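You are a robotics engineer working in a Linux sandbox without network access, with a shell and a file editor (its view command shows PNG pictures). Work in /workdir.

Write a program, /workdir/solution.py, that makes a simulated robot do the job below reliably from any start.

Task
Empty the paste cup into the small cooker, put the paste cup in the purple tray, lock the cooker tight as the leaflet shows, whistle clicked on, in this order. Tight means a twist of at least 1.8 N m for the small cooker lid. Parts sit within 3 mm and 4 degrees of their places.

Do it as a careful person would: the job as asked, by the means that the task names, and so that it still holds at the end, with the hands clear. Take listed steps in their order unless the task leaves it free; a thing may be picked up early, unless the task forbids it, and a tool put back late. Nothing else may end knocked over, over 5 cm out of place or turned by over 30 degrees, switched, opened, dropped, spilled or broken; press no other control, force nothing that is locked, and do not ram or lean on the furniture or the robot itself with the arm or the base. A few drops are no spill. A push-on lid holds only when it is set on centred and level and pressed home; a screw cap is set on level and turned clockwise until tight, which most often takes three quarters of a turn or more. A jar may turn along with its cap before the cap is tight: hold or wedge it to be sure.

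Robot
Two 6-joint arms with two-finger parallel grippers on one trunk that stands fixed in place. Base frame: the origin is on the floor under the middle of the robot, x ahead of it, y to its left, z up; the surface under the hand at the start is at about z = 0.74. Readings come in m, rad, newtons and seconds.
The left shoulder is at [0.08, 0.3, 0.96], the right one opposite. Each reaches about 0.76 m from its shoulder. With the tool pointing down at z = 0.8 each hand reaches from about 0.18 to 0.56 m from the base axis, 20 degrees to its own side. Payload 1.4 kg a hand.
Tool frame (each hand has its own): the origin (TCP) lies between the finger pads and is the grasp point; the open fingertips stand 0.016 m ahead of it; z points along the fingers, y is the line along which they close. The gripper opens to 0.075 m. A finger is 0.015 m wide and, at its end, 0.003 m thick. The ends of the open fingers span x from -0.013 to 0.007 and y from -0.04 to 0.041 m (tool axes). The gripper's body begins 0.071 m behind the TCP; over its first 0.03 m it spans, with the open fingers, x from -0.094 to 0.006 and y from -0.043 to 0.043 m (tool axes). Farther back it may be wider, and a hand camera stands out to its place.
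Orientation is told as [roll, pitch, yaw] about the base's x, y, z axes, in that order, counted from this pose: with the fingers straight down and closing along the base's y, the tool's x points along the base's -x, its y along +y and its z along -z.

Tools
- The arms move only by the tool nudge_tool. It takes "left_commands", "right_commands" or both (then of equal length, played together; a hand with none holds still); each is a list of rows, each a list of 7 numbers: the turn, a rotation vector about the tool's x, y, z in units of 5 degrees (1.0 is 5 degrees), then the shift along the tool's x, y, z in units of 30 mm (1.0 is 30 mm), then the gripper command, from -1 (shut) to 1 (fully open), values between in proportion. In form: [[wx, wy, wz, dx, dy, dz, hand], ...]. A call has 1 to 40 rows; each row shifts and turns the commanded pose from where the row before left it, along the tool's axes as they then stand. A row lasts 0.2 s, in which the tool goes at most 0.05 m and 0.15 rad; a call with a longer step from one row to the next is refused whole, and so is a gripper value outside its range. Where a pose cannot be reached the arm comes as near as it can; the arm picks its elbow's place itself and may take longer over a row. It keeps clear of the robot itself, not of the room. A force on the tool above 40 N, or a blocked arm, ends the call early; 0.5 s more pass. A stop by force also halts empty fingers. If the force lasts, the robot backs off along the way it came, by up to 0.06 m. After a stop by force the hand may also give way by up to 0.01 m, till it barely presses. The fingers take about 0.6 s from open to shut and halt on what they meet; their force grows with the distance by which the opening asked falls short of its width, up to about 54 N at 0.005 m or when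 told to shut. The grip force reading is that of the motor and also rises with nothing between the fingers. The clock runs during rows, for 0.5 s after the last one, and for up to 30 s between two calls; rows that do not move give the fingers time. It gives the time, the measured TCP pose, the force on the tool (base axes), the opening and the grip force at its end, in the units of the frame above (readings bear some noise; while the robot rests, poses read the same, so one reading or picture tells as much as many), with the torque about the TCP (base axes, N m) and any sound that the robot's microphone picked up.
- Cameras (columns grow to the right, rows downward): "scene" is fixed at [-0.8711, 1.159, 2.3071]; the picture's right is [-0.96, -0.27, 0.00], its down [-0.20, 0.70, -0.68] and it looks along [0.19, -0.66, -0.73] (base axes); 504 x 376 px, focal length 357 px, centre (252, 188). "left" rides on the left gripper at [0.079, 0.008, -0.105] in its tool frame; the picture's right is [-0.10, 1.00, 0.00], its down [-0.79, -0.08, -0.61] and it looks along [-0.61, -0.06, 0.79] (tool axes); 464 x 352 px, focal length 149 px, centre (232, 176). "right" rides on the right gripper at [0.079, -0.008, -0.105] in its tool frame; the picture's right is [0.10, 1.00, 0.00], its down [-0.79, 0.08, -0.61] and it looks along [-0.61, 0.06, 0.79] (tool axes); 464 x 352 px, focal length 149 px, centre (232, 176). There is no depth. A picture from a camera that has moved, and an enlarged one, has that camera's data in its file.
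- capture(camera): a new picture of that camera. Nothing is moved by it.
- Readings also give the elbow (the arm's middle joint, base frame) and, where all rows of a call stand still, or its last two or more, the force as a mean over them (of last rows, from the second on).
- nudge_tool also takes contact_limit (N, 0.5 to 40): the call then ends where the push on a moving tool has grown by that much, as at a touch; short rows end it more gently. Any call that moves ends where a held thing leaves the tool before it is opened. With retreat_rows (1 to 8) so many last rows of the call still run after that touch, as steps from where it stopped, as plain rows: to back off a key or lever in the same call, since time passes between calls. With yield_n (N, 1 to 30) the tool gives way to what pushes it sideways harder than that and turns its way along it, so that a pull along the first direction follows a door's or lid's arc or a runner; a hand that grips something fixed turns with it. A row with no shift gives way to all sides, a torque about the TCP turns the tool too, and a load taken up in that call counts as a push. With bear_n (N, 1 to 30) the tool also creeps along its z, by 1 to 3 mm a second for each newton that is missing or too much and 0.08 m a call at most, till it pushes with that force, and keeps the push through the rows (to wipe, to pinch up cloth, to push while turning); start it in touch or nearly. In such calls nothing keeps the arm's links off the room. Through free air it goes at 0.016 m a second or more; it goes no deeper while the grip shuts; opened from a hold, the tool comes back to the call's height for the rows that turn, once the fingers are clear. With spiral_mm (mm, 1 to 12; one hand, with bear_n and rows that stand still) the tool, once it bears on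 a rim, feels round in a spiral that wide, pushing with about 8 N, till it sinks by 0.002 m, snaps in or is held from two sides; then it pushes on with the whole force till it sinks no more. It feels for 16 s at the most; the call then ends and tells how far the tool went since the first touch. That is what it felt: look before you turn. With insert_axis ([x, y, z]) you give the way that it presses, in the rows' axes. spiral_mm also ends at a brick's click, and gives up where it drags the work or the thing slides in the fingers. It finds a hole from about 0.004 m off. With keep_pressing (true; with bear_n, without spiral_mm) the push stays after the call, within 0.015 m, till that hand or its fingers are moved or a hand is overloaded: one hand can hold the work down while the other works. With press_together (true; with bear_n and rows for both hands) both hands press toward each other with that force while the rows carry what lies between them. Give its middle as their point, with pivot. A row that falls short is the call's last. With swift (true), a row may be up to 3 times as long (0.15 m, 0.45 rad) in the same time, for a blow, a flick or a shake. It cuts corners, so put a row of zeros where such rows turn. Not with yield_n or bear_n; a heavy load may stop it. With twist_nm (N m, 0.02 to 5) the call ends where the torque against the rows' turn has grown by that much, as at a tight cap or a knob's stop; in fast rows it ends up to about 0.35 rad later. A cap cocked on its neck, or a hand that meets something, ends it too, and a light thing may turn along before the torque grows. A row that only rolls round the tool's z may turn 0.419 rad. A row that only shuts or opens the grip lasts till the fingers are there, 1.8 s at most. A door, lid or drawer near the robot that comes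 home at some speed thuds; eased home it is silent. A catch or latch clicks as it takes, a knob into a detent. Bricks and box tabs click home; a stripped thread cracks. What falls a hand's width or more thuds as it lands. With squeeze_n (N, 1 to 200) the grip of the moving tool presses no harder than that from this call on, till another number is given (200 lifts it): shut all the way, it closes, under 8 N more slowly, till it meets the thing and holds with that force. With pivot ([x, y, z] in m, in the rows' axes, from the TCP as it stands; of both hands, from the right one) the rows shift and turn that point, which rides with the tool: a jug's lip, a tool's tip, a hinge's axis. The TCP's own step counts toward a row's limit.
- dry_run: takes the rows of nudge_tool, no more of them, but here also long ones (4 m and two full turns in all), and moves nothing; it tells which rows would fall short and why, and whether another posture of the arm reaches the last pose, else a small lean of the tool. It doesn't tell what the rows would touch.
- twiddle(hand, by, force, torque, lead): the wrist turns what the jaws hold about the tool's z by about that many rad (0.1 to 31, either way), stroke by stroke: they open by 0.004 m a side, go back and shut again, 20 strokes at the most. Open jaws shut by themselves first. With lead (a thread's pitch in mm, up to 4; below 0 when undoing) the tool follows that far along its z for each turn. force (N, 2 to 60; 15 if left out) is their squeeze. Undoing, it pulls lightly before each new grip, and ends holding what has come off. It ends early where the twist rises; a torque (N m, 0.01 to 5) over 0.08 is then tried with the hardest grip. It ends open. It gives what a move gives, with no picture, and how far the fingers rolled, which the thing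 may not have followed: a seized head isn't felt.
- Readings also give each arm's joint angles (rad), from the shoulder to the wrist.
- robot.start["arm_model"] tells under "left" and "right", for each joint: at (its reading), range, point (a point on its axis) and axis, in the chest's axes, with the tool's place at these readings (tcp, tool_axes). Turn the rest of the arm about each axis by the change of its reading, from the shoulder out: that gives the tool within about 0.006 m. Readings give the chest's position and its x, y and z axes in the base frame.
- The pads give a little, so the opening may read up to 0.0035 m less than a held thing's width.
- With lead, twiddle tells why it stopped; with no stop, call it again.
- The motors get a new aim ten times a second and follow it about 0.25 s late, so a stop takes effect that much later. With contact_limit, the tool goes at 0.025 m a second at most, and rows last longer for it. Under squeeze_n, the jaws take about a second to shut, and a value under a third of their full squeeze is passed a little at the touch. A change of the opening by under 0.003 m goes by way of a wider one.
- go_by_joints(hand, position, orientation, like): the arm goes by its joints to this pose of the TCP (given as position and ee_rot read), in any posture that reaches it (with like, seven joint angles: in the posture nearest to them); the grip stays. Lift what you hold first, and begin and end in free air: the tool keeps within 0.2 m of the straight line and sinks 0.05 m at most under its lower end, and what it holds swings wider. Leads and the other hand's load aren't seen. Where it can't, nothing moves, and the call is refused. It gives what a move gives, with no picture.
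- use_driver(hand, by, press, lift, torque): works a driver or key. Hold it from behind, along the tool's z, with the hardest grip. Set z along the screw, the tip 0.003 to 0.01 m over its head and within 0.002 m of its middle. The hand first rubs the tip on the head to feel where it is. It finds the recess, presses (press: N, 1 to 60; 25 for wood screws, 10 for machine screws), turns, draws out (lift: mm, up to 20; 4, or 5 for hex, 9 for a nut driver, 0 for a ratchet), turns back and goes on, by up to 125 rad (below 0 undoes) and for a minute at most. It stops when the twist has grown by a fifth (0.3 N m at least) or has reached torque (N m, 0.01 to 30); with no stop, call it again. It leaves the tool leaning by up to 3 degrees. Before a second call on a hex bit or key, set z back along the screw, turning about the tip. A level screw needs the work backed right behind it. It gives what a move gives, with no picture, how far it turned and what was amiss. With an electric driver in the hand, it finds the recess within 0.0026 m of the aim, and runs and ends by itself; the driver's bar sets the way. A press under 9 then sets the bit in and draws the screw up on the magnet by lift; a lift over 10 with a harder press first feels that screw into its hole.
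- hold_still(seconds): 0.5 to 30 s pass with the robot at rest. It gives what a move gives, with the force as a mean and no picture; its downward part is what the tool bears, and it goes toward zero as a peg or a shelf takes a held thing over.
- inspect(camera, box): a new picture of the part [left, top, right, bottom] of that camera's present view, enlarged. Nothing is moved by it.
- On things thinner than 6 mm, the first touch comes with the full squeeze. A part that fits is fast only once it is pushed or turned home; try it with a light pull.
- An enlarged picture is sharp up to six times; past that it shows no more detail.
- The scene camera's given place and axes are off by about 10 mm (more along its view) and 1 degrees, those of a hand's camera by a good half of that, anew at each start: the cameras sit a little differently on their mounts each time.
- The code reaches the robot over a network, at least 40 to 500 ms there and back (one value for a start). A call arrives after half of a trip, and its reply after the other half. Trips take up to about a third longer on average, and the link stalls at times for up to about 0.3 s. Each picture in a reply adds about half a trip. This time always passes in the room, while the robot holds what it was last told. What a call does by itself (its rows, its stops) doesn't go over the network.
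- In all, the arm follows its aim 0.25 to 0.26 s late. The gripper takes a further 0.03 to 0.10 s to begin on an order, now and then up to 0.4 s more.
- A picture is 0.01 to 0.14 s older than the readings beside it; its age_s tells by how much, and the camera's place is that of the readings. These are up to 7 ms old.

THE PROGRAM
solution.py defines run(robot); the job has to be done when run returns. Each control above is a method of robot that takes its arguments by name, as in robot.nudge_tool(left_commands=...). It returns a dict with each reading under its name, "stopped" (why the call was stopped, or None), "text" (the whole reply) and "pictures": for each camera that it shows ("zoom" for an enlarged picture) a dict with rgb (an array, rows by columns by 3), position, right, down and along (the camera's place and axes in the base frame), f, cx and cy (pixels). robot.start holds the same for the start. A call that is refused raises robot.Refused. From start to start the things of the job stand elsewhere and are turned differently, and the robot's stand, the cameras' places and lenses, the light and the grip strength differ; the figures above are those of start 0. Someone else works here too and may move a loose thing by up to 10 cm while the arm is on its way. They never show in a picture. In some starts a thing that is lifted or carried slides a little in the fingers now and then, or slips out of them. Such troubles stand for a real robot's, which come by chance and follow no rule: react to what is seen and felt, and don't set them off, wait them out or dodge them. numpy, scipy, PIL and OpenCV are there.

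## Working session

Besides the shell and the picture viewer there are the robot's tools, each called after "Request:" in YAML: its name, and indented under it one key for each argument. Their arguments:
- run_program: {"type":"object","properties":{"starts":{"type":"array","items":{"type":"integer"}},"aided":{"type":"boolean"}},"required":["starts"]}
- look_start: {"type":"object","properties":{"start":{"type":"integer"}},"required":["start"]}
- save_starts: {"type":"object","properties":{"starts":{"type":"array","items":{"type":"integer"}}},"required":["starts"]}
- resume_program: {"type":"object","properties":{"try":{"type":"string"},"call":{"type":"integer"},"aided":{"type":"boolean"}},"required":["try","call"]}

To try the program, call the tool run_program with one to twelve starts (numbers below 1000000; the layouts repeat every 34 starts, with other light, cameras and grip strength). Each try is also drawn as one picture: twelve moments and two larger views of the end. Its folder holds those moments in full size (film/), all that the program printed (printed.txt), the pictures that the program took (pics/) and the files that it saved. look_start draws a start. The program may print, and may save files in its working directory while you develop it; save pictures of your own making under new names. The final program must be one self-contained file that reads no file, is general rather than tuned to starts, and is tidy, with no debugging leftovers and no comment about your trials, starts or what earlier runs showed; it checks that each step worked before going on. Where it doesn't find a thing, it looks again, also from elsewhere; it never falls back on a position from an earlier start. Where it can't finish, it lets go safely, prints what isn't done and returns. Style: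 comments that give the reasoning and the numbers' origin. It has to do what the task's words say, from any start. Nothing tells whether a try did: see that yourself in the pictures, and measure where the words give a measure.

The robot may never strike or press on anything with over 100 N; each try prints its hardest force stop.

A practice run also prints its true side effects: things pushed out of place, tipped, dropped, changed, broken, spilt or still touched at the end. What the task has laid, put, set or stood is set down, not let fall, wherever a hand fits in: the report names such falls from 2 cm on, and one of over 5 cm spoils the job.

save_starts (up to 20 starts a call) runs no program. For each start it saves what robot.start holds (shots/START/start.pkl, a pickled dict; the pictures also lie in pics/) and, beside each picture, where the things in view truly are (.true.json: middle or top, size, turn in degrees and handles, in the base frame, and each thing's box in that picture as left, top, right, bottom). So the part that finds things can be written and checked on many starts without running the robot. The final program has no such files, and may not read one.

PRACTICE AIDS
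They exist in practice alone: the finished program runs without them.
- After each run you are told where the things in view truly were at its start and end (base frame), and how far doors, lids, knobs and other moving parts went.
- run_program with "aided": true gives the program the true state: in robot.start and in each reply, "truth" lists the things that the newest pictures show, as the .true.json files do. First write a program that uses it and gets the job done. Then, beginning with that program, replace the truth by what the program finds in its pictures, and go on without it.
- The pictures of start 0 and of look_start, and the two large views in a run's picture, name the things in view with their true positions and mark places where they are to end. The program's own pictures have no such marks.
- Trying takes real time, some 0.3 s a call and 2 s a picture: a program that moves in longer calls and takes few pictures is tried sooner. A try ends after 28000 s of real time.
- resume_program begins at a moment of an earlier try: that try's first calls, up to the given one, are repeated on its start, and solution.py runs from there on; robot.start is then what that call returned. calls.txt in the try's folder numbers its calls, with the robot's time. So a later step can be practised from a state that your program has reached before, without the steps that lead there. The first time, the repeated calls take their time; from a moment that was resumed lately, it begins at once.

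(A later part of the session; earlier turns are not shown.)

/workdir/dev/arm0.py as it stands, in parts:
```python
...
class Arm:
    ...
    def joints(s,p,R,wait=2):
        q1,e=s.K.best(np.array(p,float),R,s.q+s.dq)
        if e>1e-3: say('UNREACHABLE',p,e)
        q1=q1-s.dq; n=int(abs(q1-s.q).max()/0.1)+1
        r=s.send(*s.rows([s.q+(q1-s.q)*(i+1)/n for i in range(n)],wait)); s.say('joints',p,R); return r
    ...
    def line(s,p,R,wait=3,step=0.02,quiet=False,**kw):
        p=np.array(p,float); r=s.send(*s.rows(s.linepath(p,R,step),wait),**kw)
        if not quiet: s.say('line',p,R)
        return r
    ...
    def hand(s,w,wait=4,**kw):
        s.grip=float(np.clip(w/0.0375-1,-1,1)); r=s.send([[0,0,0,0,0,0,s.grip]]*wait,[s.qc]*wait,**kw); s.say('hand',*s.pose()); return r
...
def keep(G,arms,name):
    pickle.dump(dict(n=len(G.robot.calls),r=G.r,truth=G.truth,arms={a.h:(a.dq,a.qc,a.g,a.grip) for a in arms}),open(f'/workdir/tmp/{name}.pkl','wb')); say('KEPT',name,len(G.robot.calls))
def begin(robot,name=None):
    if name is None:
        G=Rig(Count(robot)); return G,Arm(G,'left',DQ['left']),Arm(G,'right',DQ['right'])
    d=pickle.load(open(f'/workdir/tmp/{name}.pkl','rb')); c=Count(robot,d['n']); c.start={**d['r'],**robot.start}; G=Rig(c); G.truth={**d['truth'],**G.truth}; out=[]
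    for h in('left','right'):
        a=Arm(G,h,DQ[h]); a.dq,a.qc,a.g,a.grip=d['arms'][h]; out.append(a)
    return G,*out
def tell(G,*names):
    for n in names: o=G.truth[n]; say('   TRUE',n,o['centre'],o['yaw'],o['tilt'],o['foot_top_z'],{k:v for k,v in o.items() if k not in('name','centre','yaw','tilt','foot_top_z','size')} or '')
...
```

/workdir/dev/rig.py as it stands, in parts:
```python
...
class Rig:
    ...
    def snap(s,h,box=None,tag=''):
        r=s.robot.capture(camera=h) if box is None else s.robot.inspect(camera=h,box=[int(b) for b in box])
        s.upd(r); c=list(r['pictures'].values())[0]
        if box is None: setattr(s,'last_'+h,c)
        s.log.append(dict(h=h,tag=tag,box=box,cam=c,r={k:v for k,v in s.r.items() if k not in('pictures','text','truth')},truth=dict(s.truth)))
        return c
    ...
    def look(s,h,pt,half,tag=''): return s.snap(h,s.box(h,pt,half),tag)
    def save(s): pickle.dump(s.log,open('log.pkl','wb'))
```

```bash
cd /workdir && cat dev/vis.py dev/ba.py tmp/fing.py tools/last.sh tools/mont.py tools/tab2.py
```

```text
import numpy as np, cv2
from kin import *
def camR(c):
    M=np.array([c['right'],c['down'],c['along']]).T
    U,_,V=np.linalg.svd(M); return U@V
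def proj(c,X,P=None,R=None):
    P=c['position'] if P is None else P; R=camR(c) if R is None else R
    d=(np.asarray(X)-P)@R
    return np.stack([c['cx']+c['f']*d[...,0]/d[...,2],c['cy']+c['f']*d[...,1]/d[...,2]],-1),d[...,2]
def circle(c,r,n=90):
    a=np.linspace(0,2*np.pi,n,endpoint=False); return np.array(c)+r*np.c_[np.cos(a),np.sin(a),0*a]
def draw(img,uv,z=None,col=(0,255,0),s=1,r=1):
    for i,(u,v) in enumerate(uv):
        if (z is None or z[i]>0.01) and abs(u)<5000 and abs(v)<5000: cv2.circle(img,(int(round((u*s-0.5)*16)),int(round((v*s-0.5)*16))),int(r*16),col,-1,cv2.LINE_AA,4)
def up(img,s): return cv2.resize(img,None,fx=s,fy=s,interpolation=cv2.INTER_CUBIC)
"dev only: true camera poses from the known things"
from vis import *
def sample(img,uv):
    m=(uv-0.5).astype(np.float32)
    return cv2.remap(img,m[...,0],m[...,1],cv2.INTER_LINEAR,borderMode=cv2.BORDER_REPLICATE)
def wall(c,r,zlo,zhi,P,outer,n=120):
    a=np.linspace(0,2*np.pi,n,endpoint=False); N=np.c_[np.cos(a),np.sin(a),0*a]; T=np.c_[-np.sin(a),np.cos(a),0*a]
    X=np.array([c[0],c[1],0])+r*N; face=(((P-X)*N).sum(1)>0)==outer
    X[:,2]=np.where(face,zlo,zhi); return X,T
def rect(c,yaw,a,b,z,n=40,cut=0.02):
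    X=[];T=[]
    for k in range(4):
        l,d=(a,b) if k%2==0 else (b,a); t=np.linspace(-l+cut,l-cut,n); Q=Rz(yaw+k*np.pi/2)
        X.append(np.c_[t,-d+0*t,0*t]@Q.T+[c[0],c[1],z]); T.append(np.tile(Q[:,0],(n,1)))
    return np.vstack(X),np.vstack(T)
M=dict(po=0.0605,lo=0.0625,pr=0.0845,pi=0.0725,pz=0.845,lr=0.088,lz=0.756,gi=0.0725,go=0.0805,cr=0.028,ta=0.11,tb=0.155,tz=0.754)
def ctr(T,n,off): o=T[n];a=rad(o['yaw']);return np.array([o['centre'][0]-off*np.cos(a),o['centre'][1]-off*np.sin(a),0])
def curves(T,P,M=M):
    out={}
    g=ctr(T,'gasket',0);out['go']=wall(g,M['go'],.754,.76,P,True);out['gi']=wall(g,M['gi'],.754,.76,P,False)
    p=ctr(T,'small cooker',M['po']);out['pr']=wall(p,M['pr'],.848,.848,P,True);out['pi']=wall(p,M['pi'],M['pz'],M['pz'],P,False)
    out['lr']=wall(ctr(T,'small cooker lid',M['lo']),M['lr'],M['lz'],M['lz'],P,True)
    out['cr']=wall(ctr(T,'paste cup',0),M['cr'],.812,.812,P,True,50)
    t=T['purple tray'];X,Tn=rect(t['centre'],rad(t['yaw']),M['ta'],M['tb'],M['tz']); N=np.cross(Tn,[0,0,1]); far=((P-X)*N).sum(1)<0.2*(P-X)[:,2]
    X[~far,2]=10; out['tr']=X,Tn
    return out
def grip_mask(c):
    "True where the gripper is not (full pictures)"
    m=np.ones(c['rgb'].shape[:2],np.uint8)
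    cv2.fillPoly(m,[np.array([[172,150],[200,150],[215,235],[255,235],[258,145],[290,145],[400,250],[400,352],[60,352],[60,250]])],0)
    return m
def measure(c,img,mask,X,T,P,R,L):
    uv,z=proj(c,X,P,R); t=proj(c,X+1e-3*T,P,R)[0]-uv; t/=np.linalg.norm(t,axis=1)[:,None]+1e-12; n=np.c_[t[:,1],-t[:,0]]
    H,W=img.shape[:2]; ok=(z>0.02)&(uv[:,0]>3)&(uv[:,0]<W-3)&(uv[:,1]>3)&(uv[:,1]<H-3)&(X[:,2]<5)
    uv=np.where(ok[:,None],uv,0); ok&=sample(mask,uv[None])[0]>0
    s=np.arange(-L-1,L+1.01,0.5); pr=sample(img,uv[:,None]+s[None,:,None]*n[:,None])
    g=np.linalg.norm(pr[:,2:]-pr[:,:-2],axis=2); s=s[1:-1]
    k=np.argmax(g[:,1:-1]*np.exp(-0.5*(s[1:-1]/L)**2),1)+1; i=np.arange(len(k)); a,b,d=g[i,k-1],g[i,k],g[i,k+1]
    ok&=(b>=a)&(b>=d)&(b>0.035); off=s[k]+0.25*(a-d)/np.minimum(a-2*b+d,-1e-9)
    return uv+off[:,None]*n,n,ok
def fit_cam(c,T,mask=None,start=None):
    img=cv2.GaussianBlur(np.sqrt(c['rgb'].astype(np.float32)/255),(0,0),0.7); mask=grip_mask(c) if mask is None else mask
    P,R=start or (c['position'].copy(),camR(c))
    C=curves(T,P); X=np.vstack([v[0] for v in C.values()]);Tn=np.vstack([v[1] for v in C.values()])
    if start is None:
        b=cv2.GaussianBlur(img,(0,0),1.0); gx=cv2.Sobel(b,-1,1,0);gy=cv2.Sobel(b,-1,0,1); H,W=mask.shape
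        J=np.dstack([(gx*gx).sum(2),(gx*gy).sum(2),(gy*gy).sum(2)]);J/=(J[...,0]+J[...,2]+0.05)[...,None]; J=cv2.GaussianBlur(J*mask[...,None],(0,0),1.5)
        from scipy.optimize import minimize
        uv,z=proj(c,X,P,R); t=proj(c,X+1e-3*Tn,P,R)[0]-uv; t/=np.linalg.norm(t,axis=1)[:,None]; k=(z>0.03)&(X[:,2]<5)&(abs(uv[:,0]-W/2)<W/2)&(abs(uv[:,1]-H/2)<H/2)
        w=np.c_[t[:,1]**2-t[:,0]**2,-4*t[:,0]*t[:,1],t[:,0]**2-t[:,1]**2][k]; tcp=P+R@[0,0,0.13]
        if k.sum()<50: return None
        def st(x): Q=rv(rad(x[:3])); return tcp+Q@(P-tcp)+x[3:]*0.004,Q@R
        def sc(x): return -(sample(J,proj(c,X[k],*st(x))[0][None])[0]*w).sum()
        rng=np.random.default_rng(0); xs=rng.normal(size=(2500,6))*[2.2,2.2,2.2,1.6,1.6,1.6]; v=[sc(x) for x in xs]
        res=[minimize(sc,xs[i],method='Powell',options=dict(xtol=0.05,ftol=1e-3)) for i in np.argsort(v)[:5]]
        P,R=st(min(res,key=lambda r:r.fun).x)
    for L in (3,3,2,2,1.5,1.5):
        m,n,ok=measure(c,img,mask,X,Tn,P,R,L)
        def res(x): return ((proj(c,X[ok],P+x[3:],rv(x[:3])@R)[0]-m[ok])*n[ok]).sum(1)
        r=res(np.zeros(6)); Jx=np.array([(res(e*1e-5)-r)/1e-5 for e in np.eye(6)]).T; w=1/(1+(r/(0.35*L))**2)
        Hh=Jx.T@(Jx*w[:,None])+np.diag([100]*3+[1e3]*3); x=-np.linalg.solve(Hh,Jx.T@(w*r)); P=P+x[3:];R=rv(x[:3])@R
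    return dict(P=P,R=R,H=Hh,m=m,n=n,ok=ok,X=X,rms=np.median(abs(r)),cnt=ok.sum())
import sys,pickle,copy; sys.path[:0]=['dev','tools']
from ba import *; from mont import mont
from scipy.optimize import least_squares
np.set_printoptions(precision=2,suppress=True,linewidth=200)
def nominal(h):
    sg=1 if h=='left' else -1
    along=np.array([-0.610,-0.060*sg,0.790]); along/=np.linalg.norm(along); right=np.cross(along,[0,0,1.]); right/=np.linalg.norm(right); 
    if right[1]<0: right=-right
    return np.array([0.0792,0.0079*sg,-0.1048]),np.c_[right,np.cross(along,right),along]
ZA=np.array([16,14.5,8,0,-8,-16,-24,-32,-40.]); ZB=np.array([16,14.5,0,-15,-30.])
TH=np.array([1.5,2.5,4,5.5,8,11,14.5,18,21.5]); XB=np.array([-4,-6.5,-16.5,-27,-38.])
def model(m,w):
    th=m[:9];xb=m[9:14];gap=m[14];y0=m[15]
    za=np.linspace(13.5,-38,36); zb=np.linspace(13,-22,24); X=[];T=[]
    for s in(1,-1):
        A=np.c_[6+0*za,w*500+y0+np.interp(-za,-ZA,th),za]
        B=np.c_[np.interp(-zb,-ZB,xb),w*500+y0+gap*(16-zb)/100,zb]
        xe=np.linspace(2,-3,4);E=np.c_[xe,w*500+y0+0*xe,16+0*xe]
        ye=np.array([0.7,1.0,1.3]);F=np.c_[5.5+0*ye,w*500+y0+ye,m[16]+0*ye]
        for C in(A,B,E,F):
            C=C*[1,s,1]*1e-3; t=np.gradient(C,axis=0); X.append(C);T.append(t/np.linalg.norm(t,axis=1)[:,None])
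    return np.vstack(X),np.vstack(T)
sets=[]
for run,ss in(('007',(0,2,4)),):
  for s in ss:
    L=pickle.load(open(f'runs/{run}_start{s}/log.pkl','rb'))
    for h in('left','right'): sets.append((s,h,[(e['cam'],e['r'][h+'_width']) for e in L if e['tag']=='fingerzoom' and e['h']==h and e['r'][h+'_width']>0.01]))
for s in range(1,40):
    st=pickle.load(open(f'shots/{s}/start.pkl','rb'))
    for h in('left','right'): sets.append((s,h,[(st['pictures'][h],st[h+'_width'])]))
m=np.r_[TH,XB,3,0,16.]; m0=m.copy()
def cam(h,a): P,R=nominal(h); return P+R@a[3:]*1e-3,R@rv(rad(a[:3]))
def prep(c): return cv2.GaussianBlur(np.sqrt(c['rgb'].astype(np.float32)/255),(0,0),0.7)
A=[];rng=np.random.default_rng(0)
for s,h,ps in sets:
    c,w=ps[-1]; X,T=model(m,w); g=prep(c).max(2); g=cv2.GaussianBlur(g,(0,0),c['f']/148)
    best=(-9,None);a0=np.zeros(6)
    uv=proj(c,X,*cam(h,a0))[0]; t=proj(c,X+1e-3*T,*cam(h,a0))[0]-uv; t/=np.linalg.norm(t,axis=1)[:,None]; n=np.c_[t[:,1],-t[:,0]]
    sgn=np.r_[[1]*36,[-1]*24,[-1]*4,[1]*3]; sgn=np.r_[-sgn,sgn]; n=n*sgn[:,None]*c['f']/148*1.5
    for sc,N in((1,1500),(0.3,300),(0.1,300)):
        for d in rng.normal(size=(N,3))*[5,5,12]*sc:
            a=a0+np.r_[0,0,0,d]; uv=proj(c,X,*cam(h,a))[0]; v=np.abs(np.clip(sample(g,(uv+n)[None])-sample(g,(uv-n)[None]),-.2,.2).mean())
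            if v>best[0]: best=(v,a)
        a0=best[1]
    A.append(a0)
A=np.array(A); sigA=np.r_[0.5,0.5,0.5,5,5,12]
for it,L in enumerate((3,2,1.5,1,1,1)):
    N=len(m)+6*len(sets); x=np.r_[m,A.ravel()]; sig=np.r_[[3]*len(m),np.tile(sigA,len(sets))]; H=np.diag(1/sig**2); b=(x-np.r_[m0,np.zeros(A.size)])/sig**2; tot=[];ims=[]
    for i,(s,h,ps) in enumerate(sets):
        for c,w in ps:
            X,T=model(m,w); img=prep(c); k=c['f']/148; mm,n,ok=measure(c,img,np.ones(img.shape[:2],np.uint8),X,T,*cam(h,A[i]),L*k)
            def res(m,a): return ((proj(c,model(m,w)[0][ok],*cam(h,a))[0]-mm[ok])*n[ok]).sum(1)
            r=res(m,A[i]); J=np.array([res(m+e*.01,A[i]) for e in np.eye(len(m))]+[res(m,A[i]+e*.01) for e in np.eye(6)]); J=(J-r).T/.01; wt=4/(1+(r/(0.3*L*k))**2)
            ix=np.r_[np.arange(len(m)),len(m)+6*i+np.arange(6)]; H[np.ix_(ix,ix)]+=J.T@(J*wt[:,None]); b[ix]+=J.T@(wt*r); tot.append(np.median(abs(r)))
            if k>1.5 and i in(0,3,4):
                im=up(c['rgb'],2); draw(im,proj(c,X,*cam(h,A[i]))[0],s=2); ims.append(im[:400])
    x=x-np.linalg.solve(H,b); m=x[:len(m)];A=x[len(m):].reshape(-1,6); print(it,np.median(tot),np.mean(tot[:12]),max(tot))
print(m); print('mean',A[6:].mean(0),'sd',A[6:].std(0),'max',abs(A[6:]).max(0))
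for (s,h,_),a in list(zip(sets,A))[:14]: print(s,h,a)
mont(ims,'tmp/m.png',2,1)
#!/bin/bash
# show the last run's notes and montage its pictures
cd /workdir; d=$(ls -dt runs/* | head -1); echo $d; cut -c1-${W:-330} $d/say.txt; python3 tools/mont.py tmp/m.png ${1:-4} ${2:-1} $(ls $d/pics/*.png | grep -v 000_ | tail -${3:-16})
import sys
from PIL import Image, ImageDraw
def mont(files,out,cols=3,scale=1.0,labels=None):
    ims=[Image.open(f).convert('RGB') if isinstance(f,str) else Image.fromarray(f) for f in files]
    w=int(max(i.width for i in ims)*scale);h=int(max(i.height for i in ims)*scale)
    rows=(len(ims)+cols-1)//cols
    M=Image.new('RGB',(w*cols,h*rows))
    for k,i in enumerate(ims):
        i=i.resize((int(i.width*scale),int(i.height*scale)),Image.LANCZOS)
        lab=labels[k] if labels else (files[k][-28:] if isinstance(files[k],str) else str(k))
        ImageDraw.Draw(i).text((2,2),lab,fill=(255,255,0))
        M.paste(i,((k%cols)*w,(k//cols)*h))
    M.save(out)
if __name__=='__main__':
    mont(sys.argv[4:],sys.argv[1],int(sys.argv[2]),float(sys.argv[3]))
import json,pickle,glob,numpy as np
for s in range(40):
    T={}
    for c in ('scene','left','right'):
        for o in json.load(open(f'shots/{s}/pics/000_{c}.true.json'))['things']: T[o['name']]=o
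    d=pickle.load(open(f'shots/{s}/start.pkl','rb'))
    def f(n):
        if n not in T: return '-'*17
        o=T[n]; return '%.2f %+.2f %+4d'%(o['centre'][0],o['centre'][1],o['yaw'])
    print('%2d'%s,'cup',f('paste cup')[:10],'|pot',f('small cooker'),'|lid',f('small cooker lid'),'|gas',f('gasket'),'|wh',f('red-topped whistle')[:10],'|tray',f('purple tray'),'|lf',f('leaflet')[:10],'L',np.round(d['left_position'][:2],2),'R',np.round(d['right_position'][:2],2), set(T)-{'paste cup','small cooker','small cooker lid','gasket','red-topped whistle','purple tray','leaflet','kanji tray'} or '')
```

View /workdir/start0/pics/000_scene.png

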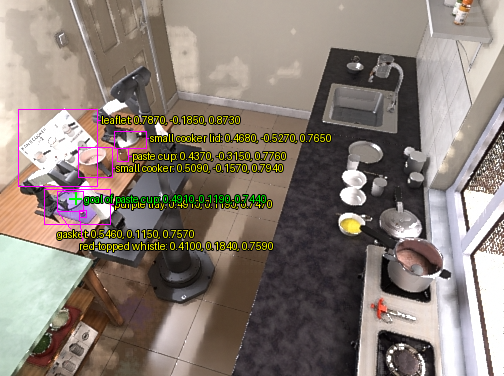

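```bash
cd /workdir && python3 tools/tab2.py | head -34; cat shots/0/pics/000_scene.true.json | head -c 3000; ls runs/010_start0 runs/010_start0/pics; cat runs/010_start0/say.txt | cut -c1-260
```

```text
 0 cup 0.44 -0.32 |pot 0.51 -0.16 +150 |lid 0.47 -0.53 -145 |gas 0.55 +0.12  -93 |wh 0.41 +0.18 |tray 0.49 +0.12  -93 |lf 0.79 -0.18 L [0.4 0.3] R [ 0.4 -0.3] 
 1 cup 0.46 -0.21 |pot 0.49 -0.07   +1 |lid 0.52 -0.36 -178 |gas 0.47 +0.24 +178 |wh 0.53 +0.38 |tray 0.47 +0.30 +178 |lf 0.79 -0.09 L [0.4 0.3] R [ 0.4 -0.3] 
 2 cup 0.44 -0.33 |pot 0.51 -0.16 +150 |lid 0.52 -0.53 -172 |gas 0.42 +0.13  +89 |wh 0.56 +0.06 |tray 0.48 +0.12  +89 |lf 0.79 -0.18 L [0.4 0.3] R [ 0.4 -0.3] 
 3 cup 0.41 -0.32 |pot 0.45 -0.15 +152 |lid 0.43 -0.51  -26 |gas 0.51 +0.17 -176 |wh 0.56 +0.31 |tray 0.50 +0.22 -176 |lf 0.74 -0.18 L [0.4 0.3] R [ 0.4 -0.3] 
 4 cup 0.38 -0.29 |pot 0.46 -0.11 +150 |lid 0.45 -0.47 +176 |gas 0.45 +0.19 -171 |wh 0.49 +0.34 |tray 0.44 +0.25 -171 |lf 0.74 -0.14 L [0.4 0.3] R [ 0.4 -0.3] 
 5 cup 0.46 -0.32 |pot 0.46 -0.13 +179 |lid 0.48 -0.56 +127 |gas 0.54 +0.14 -173 |wh 0.58 +0.28 |tray 0.53 +0.19 -173 |lf 0.79 -0.21 L [0.4 0.3] R [ 0.4 -0.3] 
 6 cup 0.36 -0.23 |pot 0.41 -0.06 +150 |lid 0.46 -0.49   -8 |gas 0.41 +0.35  +99 |wh 0.55 +0.32 |tray 0.46 +0.36  +99 |lf 0.69 -0.09 L [0.4  0.31] R [ 0.4 -0.3] 
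 7 cup 0.44 -0.17 |pot 0.50 -0.01 +153 |lid 0.50 -0.33 +176 |gas 0.48 +0.40 +101 |wh 0.63 +0.36 |tray 0.54 +0.41 +101 |lf ---------- L [0.31 0.55] R [ 0.4 -0.3] 
 8 cup 0.42 -0.27 |pot 0.41 -0.08 -169 |lid 0.44 -0.50  +33 |gas 0.45 +0.20 -157 |wh 0.45 +0.35 |tray 0.43 +0.25 -157 |lf 0.72 -0.11 L [0.4 0.3] R [ 0.4 -0.3] 
 9 cup 0.44 -0.32 |pot 0.51 -0.16 +150 |lid 0.52 -0.45 +180 |gas 0.62 +0.20 -109 |wh 0.50 +0.30 |tray 0.56 +0.21 -109 |lf 0.79 -0.18 L [0.4 0.3] R [ 0.4 -0.3] 
10 cup 0.40 -0.18 |pot 0.46 -0.01 +150 |lid 0.53 -0.43  +18 |gas 0.46 +0.29 -171 |wh 0.50 +0.44 |tray 0.45 +0.35 -171 |lf 0.74 -0.04 L [0.4 0.3] R [ 0.4 -0.3] 
11 cup 0.27 -0.10 |pot 0.37 +0.07 -174 |lid 0.40 -0.32  -82 |gas 0.47 +0.44  -92 |wh 0.33 +0.50 |tray 0.42 +0.44  -92 |lf 0.67 +0.00 L [0.25 0.6 ] R [ 0.4 -0.3] 
12 cup 0.45 -0.17 |pot 0.51 -0.01 +150 |lid 0.48 -0.32 -176 |gas 0.59 +0.39  -92 |wh 0.45 +0.45 |tray 0.53 +0.39  -92 |lf ---------- L [0.3  0.56] R [ 0.4 -0.3] 
13 cup 0.44 -0.27 |pot 0.51 -0.11 +150 |lid 0.51 -0.48  -84 |gas 0.49 +0.27 +102 |wh 0.64 +0.23 |tray 0.54 +0.28 +102 |lf 0.79 -0.14 L [0.4 0.3] R [ 0.4 -0.3] 
14 cup 0.41 -0.15 |pot 0.49 +0.03  -18 |lid 0.52 -0.39 +107 |gas 0.52 +0.30 +175 |wh 0.59 +0.43 |tray 0.52 +0.35 +175 |lf ---------- L [0.4 0.3] R [ 0.4 -0.3] 
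15 cup 0.45 -0.18 |pot 0.51 -0.01 +150 |lid 0.45 -0.41  -91 |gas 0.46 +0.30 +157 |wh ---------- |tray 0.48 +0.35 +157 |lf ---------- L [0.4 0.3] R [ 0.4 -0.3] 
16 cup 0.46 -0.30 |pot 0.50 -0.12 +175 |lid 0.48 -0.46 +179 |gas 0.50 +0.11 -179 |wh 0.56 +0.25 |tray 0.50 +0.16 -179 |lf 0.79 -0.18 L [0.4 0.3] R [ 0.4 -0.3] 
17 cup 0.35 -0.27 |pot 0.41 -0.11 +150 |lid 0.39 -0.43 +171 |gas 0.36 +0.25 +107 |wh 0.51 +0.23 |tray 0.41 +0.26 +107 |lf 0.69 -0.14 L [0.4 0.3] R [ 0.4 -0.3] 
18 cup 0.43 -0.22 |pot 0.51 -0.06 +150 |lid 0.50 -0.46 +176 |gas 0.54 +0.20  -90 |wh 0.40 +0.27 |tray 0.49 +0.20  -90 |lf 0.79 -0.09 L [0.4 0.3] R [ 0.4 -0.3] 
19 cup 0.43 -0.27 |pot 0.49 -0.07 -170 |lid 0.53 -0.45   +3 |gas 0.50 +0.18 +169 |wh 0.58 +0.31 |tray 0.51 +0.24 +169 |lf ---------- L [0.4 0.3] R [ 0.4 -0.3] 
20 cup 0.43 -0.17 |pot 0.51 -0.01 +150 |lid 0.48 -0.33 -178 |gas 0.55 +0.27  -89 |wh 0.41 +0.33 |tray 0.50 +0.27  -89 |lf ---------- L [0.4 0.3] R [ 0.4 -0.3] 
21 cup 0.40 -0.12 |pot 0.46 +0.05 +149 |lid 0.51 -0.41 +174 |gas 0.45 +0.43   -2 |wh 0.39 +0.29 |tray 0.45 +0.38   -2 |lf ---------- L [0.4 0.3] R [ 0.4 -0.3] 
22 cup 0.44 -0.32 |pot 0.51 -0.16 +150 |lid 0.50 -0.51   -4 |gas 0.47 +0.27   -5 |wh 0.40 +0.13 |tray 0.47 +0.21   -5 |lf 0.79 -0.18 L [0.4 0.3] R [ 0.4 -0.3] 
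23 cup 0.44 -0.17 |pot 0.50 -0.01 +152 |lid 0.50 -0.31 -176 |gas 0.56 +0.41  -85 |wh 0.41 +0.46 |tray 0.50 +0.40  -85 |lf ---------- L [0.4 0.3] R [ 0.4 -0.3] 
24 cup 0.39 -0.17 |pot 0.46 -0.01 +150 |lid 0.47 -0.30 -180 |gas 0.43 +0.38  +89 |wh 0.57 +0.32 |tray 0.49 +0.38  +89 |lf 0.74 -0.04 L [0.4 0.3] R [ 0.4 -0.3] 
25 cup 0.44 -0.27 |pot 0.51 -0.11 +150 |lid 0.46 -0.51  -99 |gas 0.63 +0.25 -112 |wh 0.52 +0.36 |tray 0.58 +0.27 -112 |lf 0.79 -0.14 L [0.4 0.3] R [ 0.4 -0.3] 
26 cup 0.38 -0.23 |pot 0.46 -0.06 +150 |lid 0.47 -0.47 +157 |gas 0.40 +0.29 +106 |wh 0.55 +0.28 |tray 0.45 +0.31 +106 |lf 0.74 -0.09 L [0.4 0.3] R [ 0.4 -0.3] 
27 cup 0.45 -0.22 |pot 0.51 -0.06 +150 |lid 0.48 -0.46  -56 |gas 0.43 +0.35  +95 |wh 0.57 +0.30 |tray 0.48 +0.36  +95 |lf 0.79 -0.09 L [0.4 0.3] R [ 0.4 -0.3] 
28 cup 0.41 -0.27 |pot 0.46 -0.11 +150 |lid 0.46 -0.43 +173 |gas 0.50 +0.16  -91 |wh 0.36 +0.22 |tray 0.45 +0.16  -91 |lf 0.74 -0.14 L [0.4 0.3] R [ 0.4 -0.3] 
29 cup 0.41 -0.23 |pot 0.46 -0.06 +150 |lid 0.45 -0.43   +8 |gas 0.45 +0.22 +175 |wh 0.52 +0.36 |tray 0.45 +0.28 +175 |lf 0.74 -0.09 L [0.4 0.3] R [ 0.39 -0.3 ] 
30 cup 0.38 -0.27 |pot 0.46 -0.11 +150 |lid 0.46 -0.41 +180 |gas 0.40 +0.28  +72 |wh 0.51 +0.18 |tray 0.45 +0.26  +72 |lf 0.74 -0.14 L [0.4 0.3] R [ 0.4 -0.3] 
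31 cup 0.44 -0.22 |pot 0.51 -0.06 +150 |lid 0.50 -0.37 -175 |gas 0.48 +0.35   -9 |wh 0.40 +0.22 |tray 0.48 +0.29   -9 |lf 0.79 -0.09 L [0.4 0.3] R [ 0.4 -0.3] 
32 cup 0.47 -0.22 |pot 0.55 -0.07   +3 |lid 0.53 -0.49  +73 |gas 0.61 +0.27  -77 |wh 0.46 +0.30 |tray 0.56 +0.26  -77 |lf ---------- L [0.4 0.3] R [ 0.4 -0.3] 
33 cup 0.40 -0.16 |pot 0.48 +0.02 +176 |lid 0.48 -0.32 -176 |gas 0.56 +0.32  -86 |wh 0.42 +0.37 |tray 0.51 +0.32  -86 |lf ---------- L [0.4 0.3] R [ 0.4 -0.3] 
{"time_s": 0.0, "things": [{"name": "paste cup", "centre": [0.437, -0.315, 0.776], "size": [0.056, 0.056, 0.072], "yaw": -90.0, "tilt": 0, "foot_top_z": [0.74, 0.812], "box": [117, 148, 128, 161]}, {"name": "small cooker", "centre": [0.509, -0.157, 0.794], "size": [0.32, 0.169, 0.108], "yaw": 150.0, "tilt": 0, "foot_top_z": [0.74, 0.848], "box": [78, 147, 112, 177]}, {"name": "kanji tray", "top": [0.491, 0.119, 0.744], "size": [0.21, 0.3], "yaw": -93.0}, {"name": "gasket", "centre": [0.546, 0.115, 0.757], "size": [0.161, 0.161, 0.006], "yaw": -93.0, "tilt": 0, "foot_top_z": [0.754, 0.76], "box": [57, 191, 83, 211]}, {"name": "small cooker lid", "centre": [0.468, -0.527, 0.765], "size": [0.304, 0.179, 0.05], "yaw": -145.0, "tilt": 0, "foot_top_z": [0.74, 0.79], "box": [114, 131, 146, 148]}, {"name": "red-topped whistle", "centre": [0.41, 0.184, 0.759], "size": [0.028, 0.028, 0.031], "yaw": 87.0, "tilt": 0, "foot_top_z": [0.744, 0.775], "box": [79, 210, 86, 217]}, {"name": "purple tray", "centre": [0.491, 0.119, 0.747], "size": [0.22, 0.31, 0.014], "yaw": -93.0, "tilt": 0, "foot_top_z": [0.74, 0.754], "box": [44, 189, 110, 224]}, {"name": "leaflet", "centre": [0.787, -0.185, 0.873], "size": [0.42, 0.193, 0.265], "yaw": -90.0, "tilt": 0, "foot_top_z": [0.74, 1.005], "box": [18, 109, 97, 186]}]}runs/010_start0:
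calls.txt
film
film.png
log.pkl
pics
printed.txt
say.txt
solution.py

runs/010_start0/pics:
000_left.json
000_left.png
000_right.json
000_right.png
000_scene.json
000_scene.png
017_right.json
017_right.png
026_right.json
026_right.png
027_zoom.json
027_zoom.png
038_right.json
038_right.png
046_right.json
046_right.png
049_zoom.json
049_zoom.png
058_right.json
058_right.png
068_right.json
068_right.png
069_zoom.json
069_zoom.png
072_right.json
072_right.png
073_zoom.json
073_zoom.png
075_right.json
075_right.png
077_right.json
077_right.png
078_zoom.json
078_zoom.png
080_zoom.json
080_zoom.png
1 left line p [0.3994 0.2999 0.9799] dp [-0.6 -0.1 -0.1] dR [-0.2  0.3 -0.1] F [0.6, -0.2, -1.5] T [-0.03, 0.02, -0.04] w 0.0751 0.1 g [0.  0.  0.  0.  0.1 0. ] 
2 left joints p [0.3286 0.4209 0.9507] dp [-1.4  0.9  0.7] dR [0.4 0.5 0.5] F [1.8, 1.3, 1.4] T [-0.01, 0.02, 0.02] w 0.0751 0.0 g [-0.   0.   0.  -0.3 -0.5 -0.2] 
3 right line p [ 0.4    -0.2991  0.9783] dp [ 0.   0.9 -1.7] dR [ 0.3  0.3 -0. ] F [-0.3, -0.2, -1.6] T [0.03, -0.02, 0.02] w 0.0752 0.1 g [ 0.  -0.   0.   0.   0.1  0. ] 
4 right hand p [ 0.3999 -0.299   0.9785] dp [0. 0. 0.] dR [0. 0. 0.] F [0.2, -0.9, -1.5] T [0.02, -0.04, 0.04] w 0.0304 0.1 g [ 0.  -0.   0.   0.   0.1  0. ] 
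UNREACHABLE [0.586  0.049  0.9303] 0.0136098677885402
5 right joints p [0.5702 0.0446 0.9272] dp [-15.8  -4.3  -3.1] dR [ 0.9 -1.   0.4] F [-2.5, -0.9, -0.4] T [-0.03, 0.07, -0.03] w 0.0304 0.0 g [ 0.   0.2 -0.2  0.   0.1  0. ] 
12 right settled 5 p [0.5897 0.0506 0.8056] dp [3.7 1.6 5.3] dR [ 0.4 -0.7 -0.1] F [-4.0, -2.5, -0.5] T [-0.01, -0.05, -0.01] w 0.0304 0.0 g [-0.1  0.2 -0.2 -0.5  0.1  0. ] 
20 right settled 5 p [0.5865 0.0515 0.7727] dp [0.5 2.5 2.4] dR [ 0.1 -0.4  0.1] F [-0.3, -0.5, -0.7] T [0.01, 0.02, 0.02] w 0.0304 0.0 g [-0.1  0.5 -0.1 -0.2  0.1  0. ] 
23 right hand p [0.5866 0.0513 0.7726] dp [0. 0. 0.] dR [0. 0. 0.] F [-1.4, -0.6, 0.1] T [0.0, 0.03, 0.02] w 0.0058 54.7 g [-0.1  0.5  0.1 -0.2  0.1  0. ] 
   TRUE gasket [0.546, 0.116, 0.757] -93.0 0 [0.754, 0.76] 
30 right settled 5 p [0.5866 0.0478 0.7952] dp [ 0.6 -1.2 -5.1] dR [-0.1  0.3 -0. ] F [0.9, 0.5, -1.3] T [0.01, -0.01, -0.03] w 0.0058 53.8 g [-0.1  0.7 -0.8  0.2  0.   0. ] 
   TRUE gasket [0.544, 0.114, 0.779] -93.0 1 [0.775, 0.784] 
UNREACHABLE [0.586  0.049  0.9103] 0.00719162705750777
32 right line p [0.5831 0.048  0.8878] dp [ -2.9  -1.  -22.5] dR [ 0.  -0.1  0.1] F [2.8, 0.4, -0.6] T [0.02, -0.03, 0.01] w 0.0058 54.4 g [-0.1 -1.4 -0.8  0.2  0.   0. ] 
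36 right settled 3 p [ 0.5601 -0.2624  0.9046] dp [-0.3  0.5  0.3] dR [ 0. -0. -0.] F [-2.3, 0.4, 0.1] T [-0.04, 0.0, 0.05] w 0.0058 54.0 g [-0.1 -0.1 -0.8  0.2  0.   0. ] 
   TRUE gasket [0.556, -0.186, 0.891] -123.0 0 [0.888, 0.894] 
38 left joints p [0.4999 0.1003 0.9182] dp [-0.1  0.3 -1.8] dR [-0.1 -0.  -0.2] F [-2.2, 1.1, -0.3] T [0.03, 0.04, 0.03] w 0.0751 0.0 g [-0.   0.   0.  -0.3 -0.5 -0.2] 
46 right settled 5 p [ 0.5629 -0.2647  0.8799] dp [ 0.7 -1.   0.6] dR [-0.  -0.1 -0.2] F [0.8, 1.3, -1.0] T [0.02, 0.0, -0.03] w 0.0058 53.8 g [-0.1 -0.  -0.4 -0.   0.   0. ] 
   TRUE gasket [0.559, -0.185, 0.866] -123.0 0 [0.863, 0.869] 
54 right settled 5 p [ 0.5615 -0.2651  0.8682] dp [-0.5 -0.7 -1.1] dR [ 0.   0.2 -0.1] F [-0.1, -0.2, -2.1] T [0.01, -0.04, 0.0] w 0.0058 53.8 g [-0.1 -0.7 -0.3 -0.  -0.1  0. ] 
   TRUE gasket [0.556, -0.186, 0.853] -123.0 0 [0.849, 0.857] 
KEPT g1 56
57 right line p [ 0.5626 -0.2631  0.8632] dp [0.6 1.4 8.9] dR [-0.1 -0.5  0.1] F [0.8, 0.3, 1.4] T [-0.01, 0.01, 0.02] w 0.0058 53.8 g [-0.1  0.  -0.2 -0.6 -0.1  0. ] 
   TRUE gasket [0.558, -0.186, 0.849] -123.0 1 [0.846, 0.853] 
60 right hand p [ 0.5632 -0.263   0.8625] dp [0. 0. 0.] dR [0. 0. 0.] F [1.6, -0.7, 1.2] T [-0.01, 0.01, 0.01] w 0.02 0.1 g [-0.1  0.  -0.2 -0.6 -0.1  0. ] 
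   TRUE gasket [0.558, -0.186, 0.849] -123.0 1 [0.845, 0.853] 
62 right line p [ 0.565  -0.2655  0.9405] dp [ 3.  -1.1 -3.8] dR [ 0.  -0.3 -0. ] F [-1.2, -0.2, -1.1] T [0.01, -0.04, 0.01] w 0.02 0.0 g [-0.1 -0.2 -0.2  0.2 -0.1  0. ] 
   TRUE gasket [0.558, -0.186, 0.849] -123.0 1 [0.845, 0.853] 
   TRUE small cooker [0.509, -0.158, 0.794] 150.0 0 [0.74, 0.848] 
KEPT g2 65
```

```bash
cd /workdir && ls runs/005_start0/pics/*.png | wc -l; python3 tools/mont.py tmp/m.png 4 1 $(ls runs/005_start0/pics/*.png | grep -v 000_ | head -20)
```

```text
23
```

View /workdir/tmp/m.png

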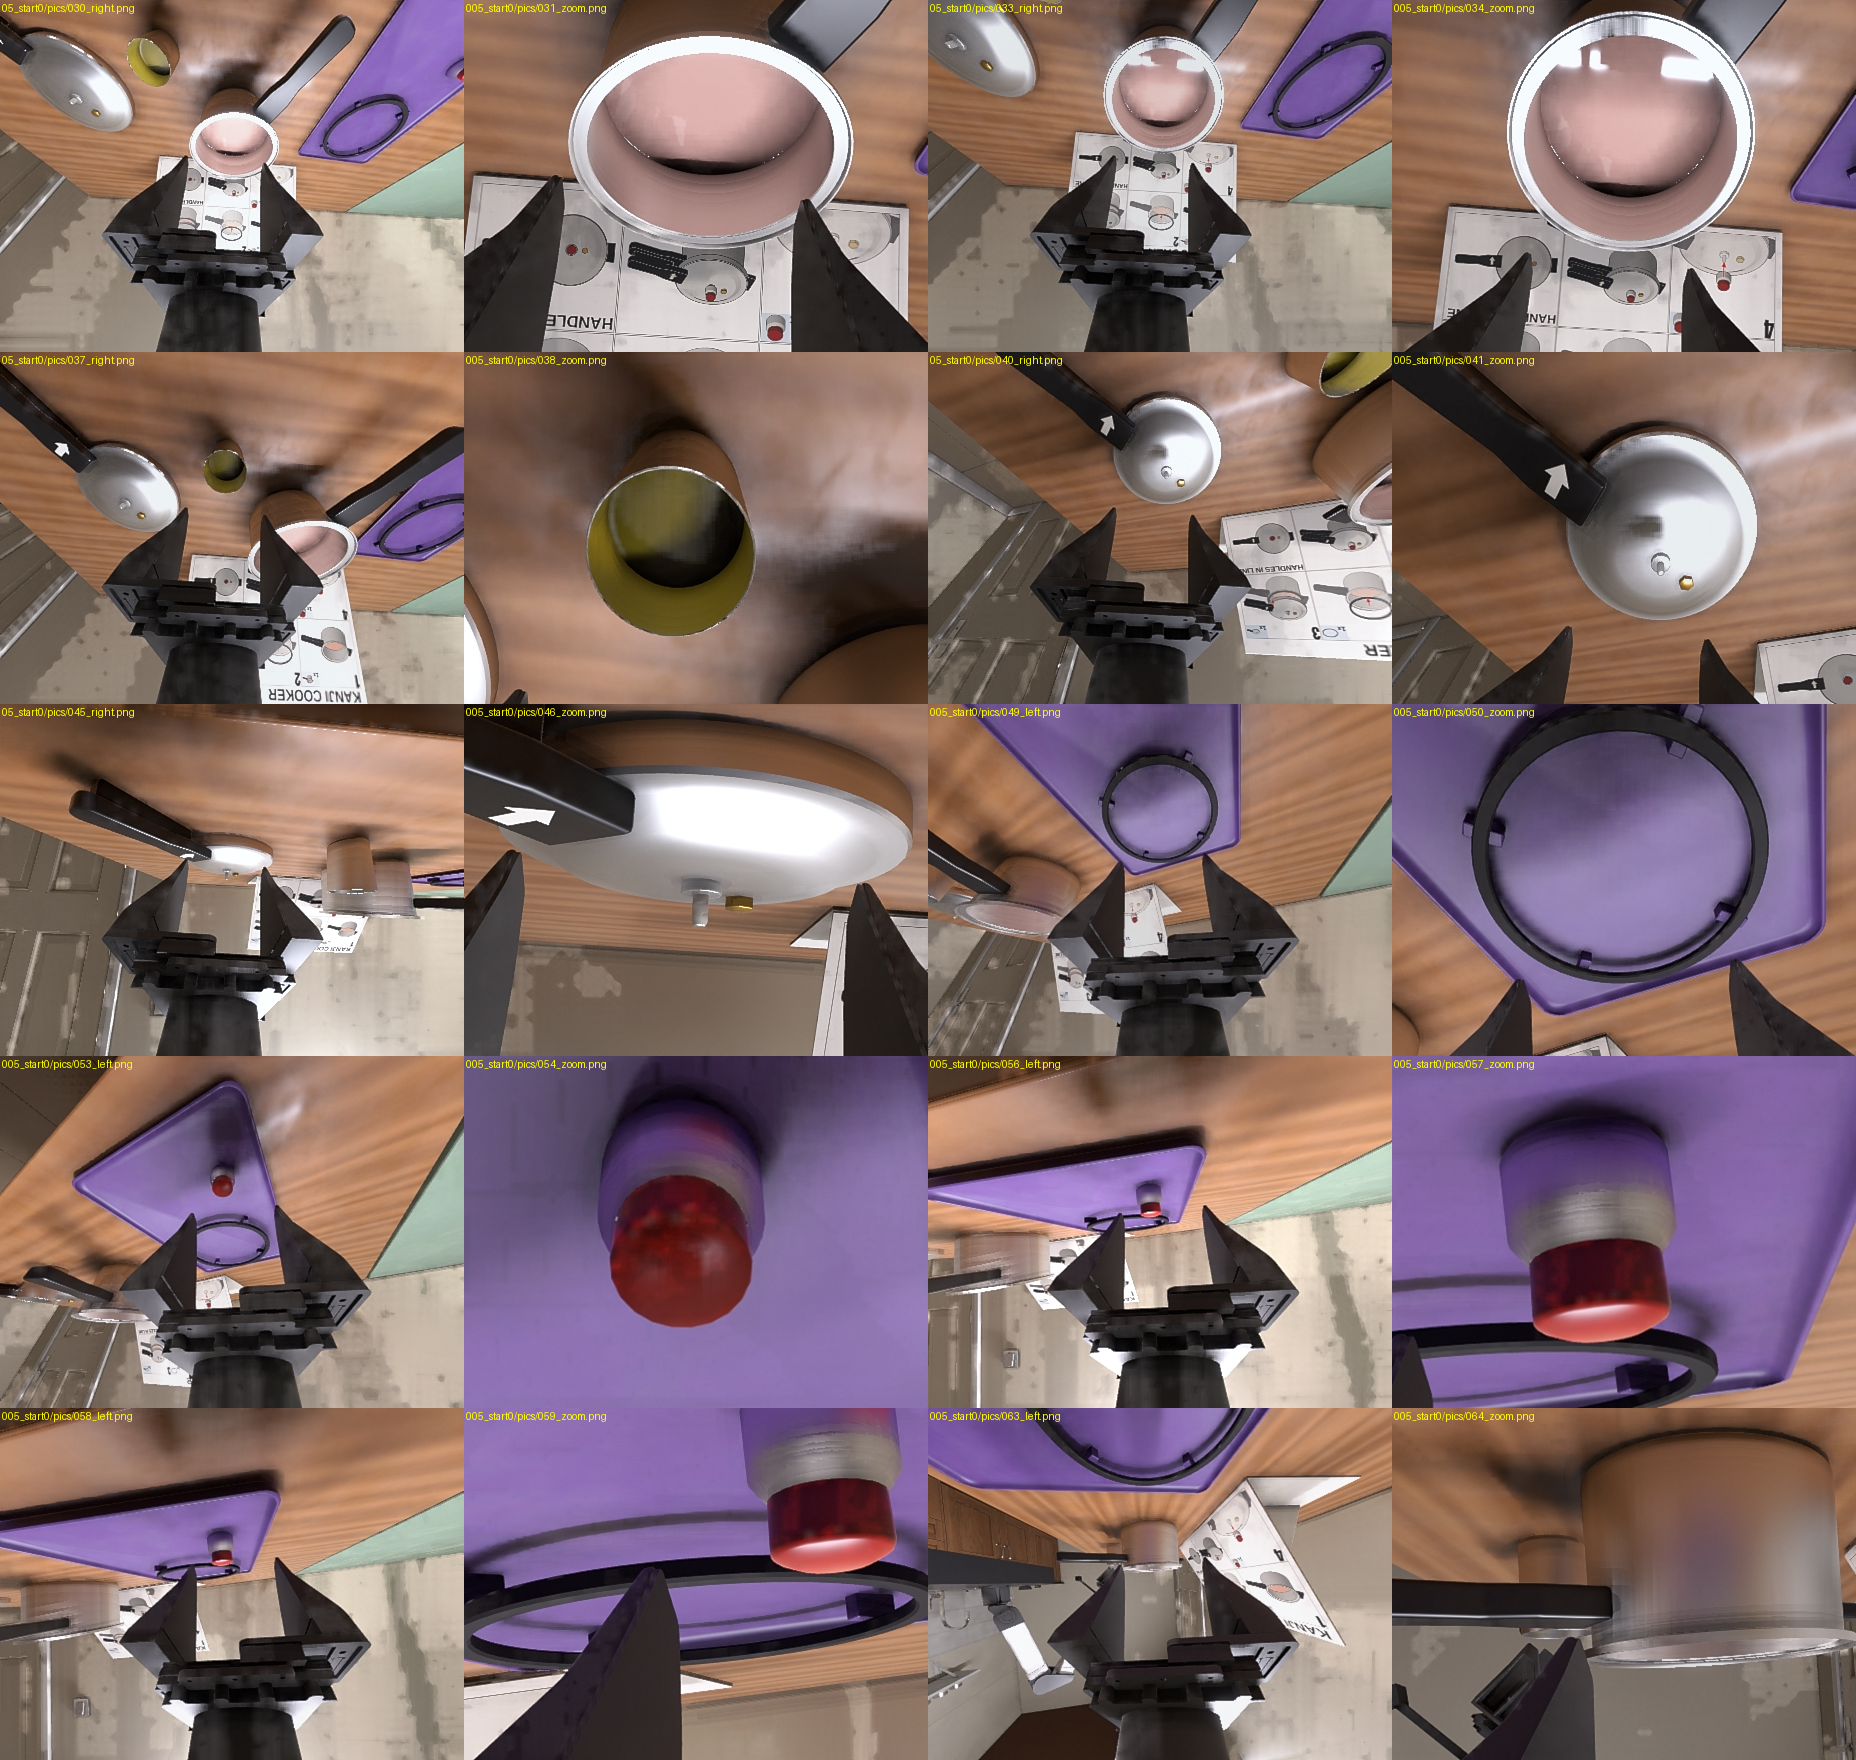

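```bash
cd /workdir && ls pics runs/004_start0/pics | head -40; python3 tools/mont.py tmp/m.png 3 1.3 $(ls runs/004_start0/pics/*zoom.png | head -9)
```

```text
pics:

runs/004_start0/pics:
000_left.json
000_left.png
000_right.json
000_right.png
000_scene.json
000_scene.png
002_right.json
002_right.png
003_zoom.json
003_zoom.png
006_zoom.json
006_zoom.png
007_zoom.json
007_zoom.png
```

View /workdir/tmp/m.png

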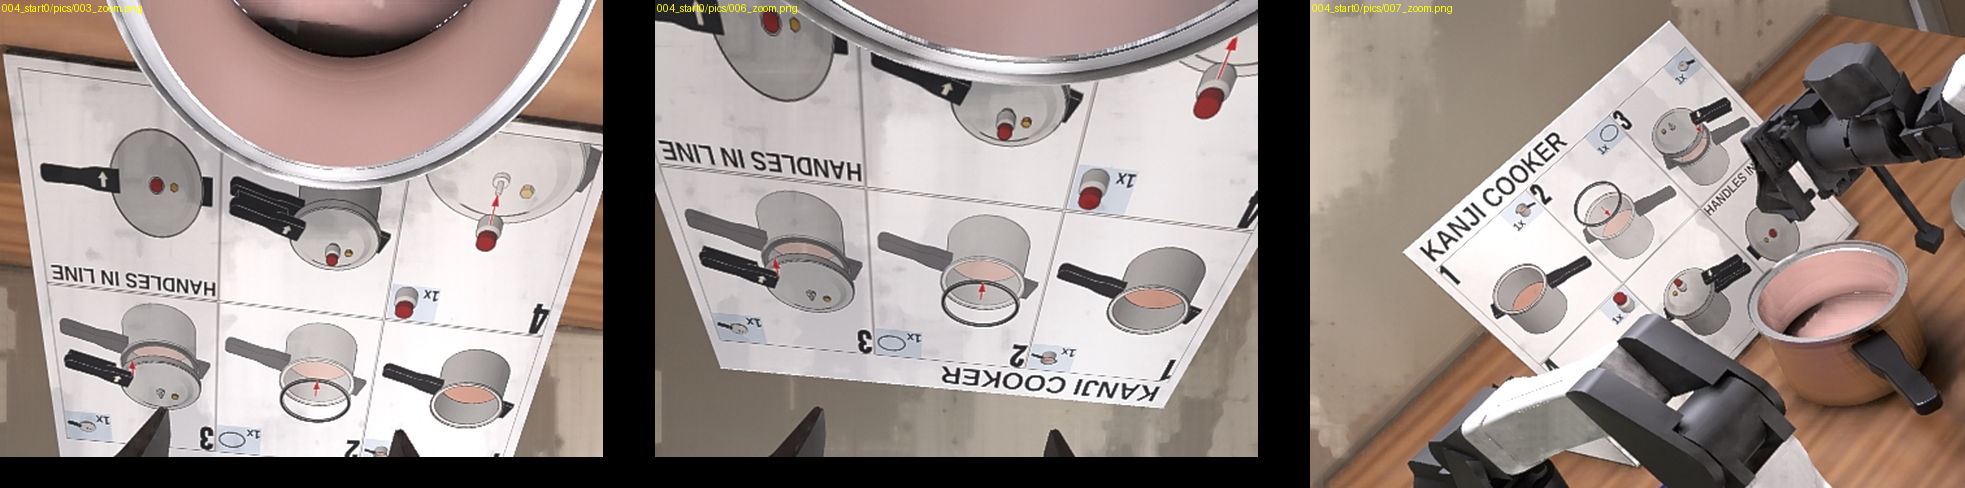

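```bash
cd /workdir && cat > solution.py <<'EOF'
import sys; sys.path.insert(0,'/workdir/dev')
from arm0 import *
def u(a): return np.array([np.cos(rad(a)),np.sin(rad(a)),0])
def lidaxis(G):
    o=G.truth['small cooker lid']; return np.array(o['centre'])-0.0625*u(o['yaw']),o['yaw']
def run(robot):
    G,L,R=begin(robot,'g2'); LID='small cooker lid'
    pot=np.array([0.5588,-0.186,0.848]); lid=np.array([0.5192,-0.4912,0.772]); r=0.105
    O=ori(35,-20); p=lid+r*u(215)
    R.hand(0.06); R.joints(p+[0,0,0.17],O); G.snap('right'); R.line(p+[0,0,0.04],O); G.snap('right'); R.line(p,O); R.line(p,O); G.snap('right')
    R.hand(0); tell(G,LID); R.line(p+[0,0,0.03],O); G.snap('right'); tell(G,LID); R.line(p+[0,0,0.15],O); G.snap('right'); tell(G,LID)
    a=195; O=ori(a-180,-20); p=pot+r*u(a); p[2]=0.772+0.15
    R.line(p,O); G.snap('right'); tell(G,LID); 
    L.joints([0.5,0.06,0.86],ori(-70,-60)); G.look('left',pot,0.13); tell(G,LID,'gasket')
    keep(G,(L,R),'l1'); G.save()
EOF
```

```text
(no output)
```

Request:
resume_program:
  try: "runs/010_start0"
  call: 65
  aided: true

```text
start 0: the program ran to its end; ended at 120 s after 17 calls; force stops 0; side effects: kanji lid is still touched; picture: runs/011_start0/film.png
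truly, at the start (base frame, m): paste cup middle [0.437, -0.315, 0.776], turned -90.0 degrees; small cooker middle [0.509, -0.157, 0.794], turned 150.0 degrees; kanji tray top [0.491, 0.119, 0.744], turned -93.0 degrees; gasket middle [0.546, 0.115, 0.757], turned -93.0 degrees; small cooker lid middle [0.468, -0.527, 0.765], turned -145.0 degrees; red-topped whistle middle [0.41, 0.184, 0.759], turned 87.0 degrees; purple tray middle [0.491, 0.119, 0.747], turned -93.0 degrees; leaflet middle [0.787, -0.185, 0.873], turned -90.0 degrees
truly, at the end (base frame, m): paste cup middle [0.437, -0.315, 0.776], turned -90.0 degrees; small cooker middle [0.509, -0.158, 0.794], turned 150.0 degrees; kanji tray top [0.491, 0.119, 0.744], turned -93.0 degrees; gasket middle [0.556, -0.187, 0.849], turned -123.0 degrees; small cooker lid middle [0.49, -0.202, 0.926], turned -165.0 degrees; red-topped whistle middle [0.41, 0.184, 0.759], turned 87.0 degrees; purple tray middle [0.491, 0.119, 0.747], turned -93.0 degrees; leaflet middle [0.787, -0.185, 0.873], turned -90.0 degrees
```

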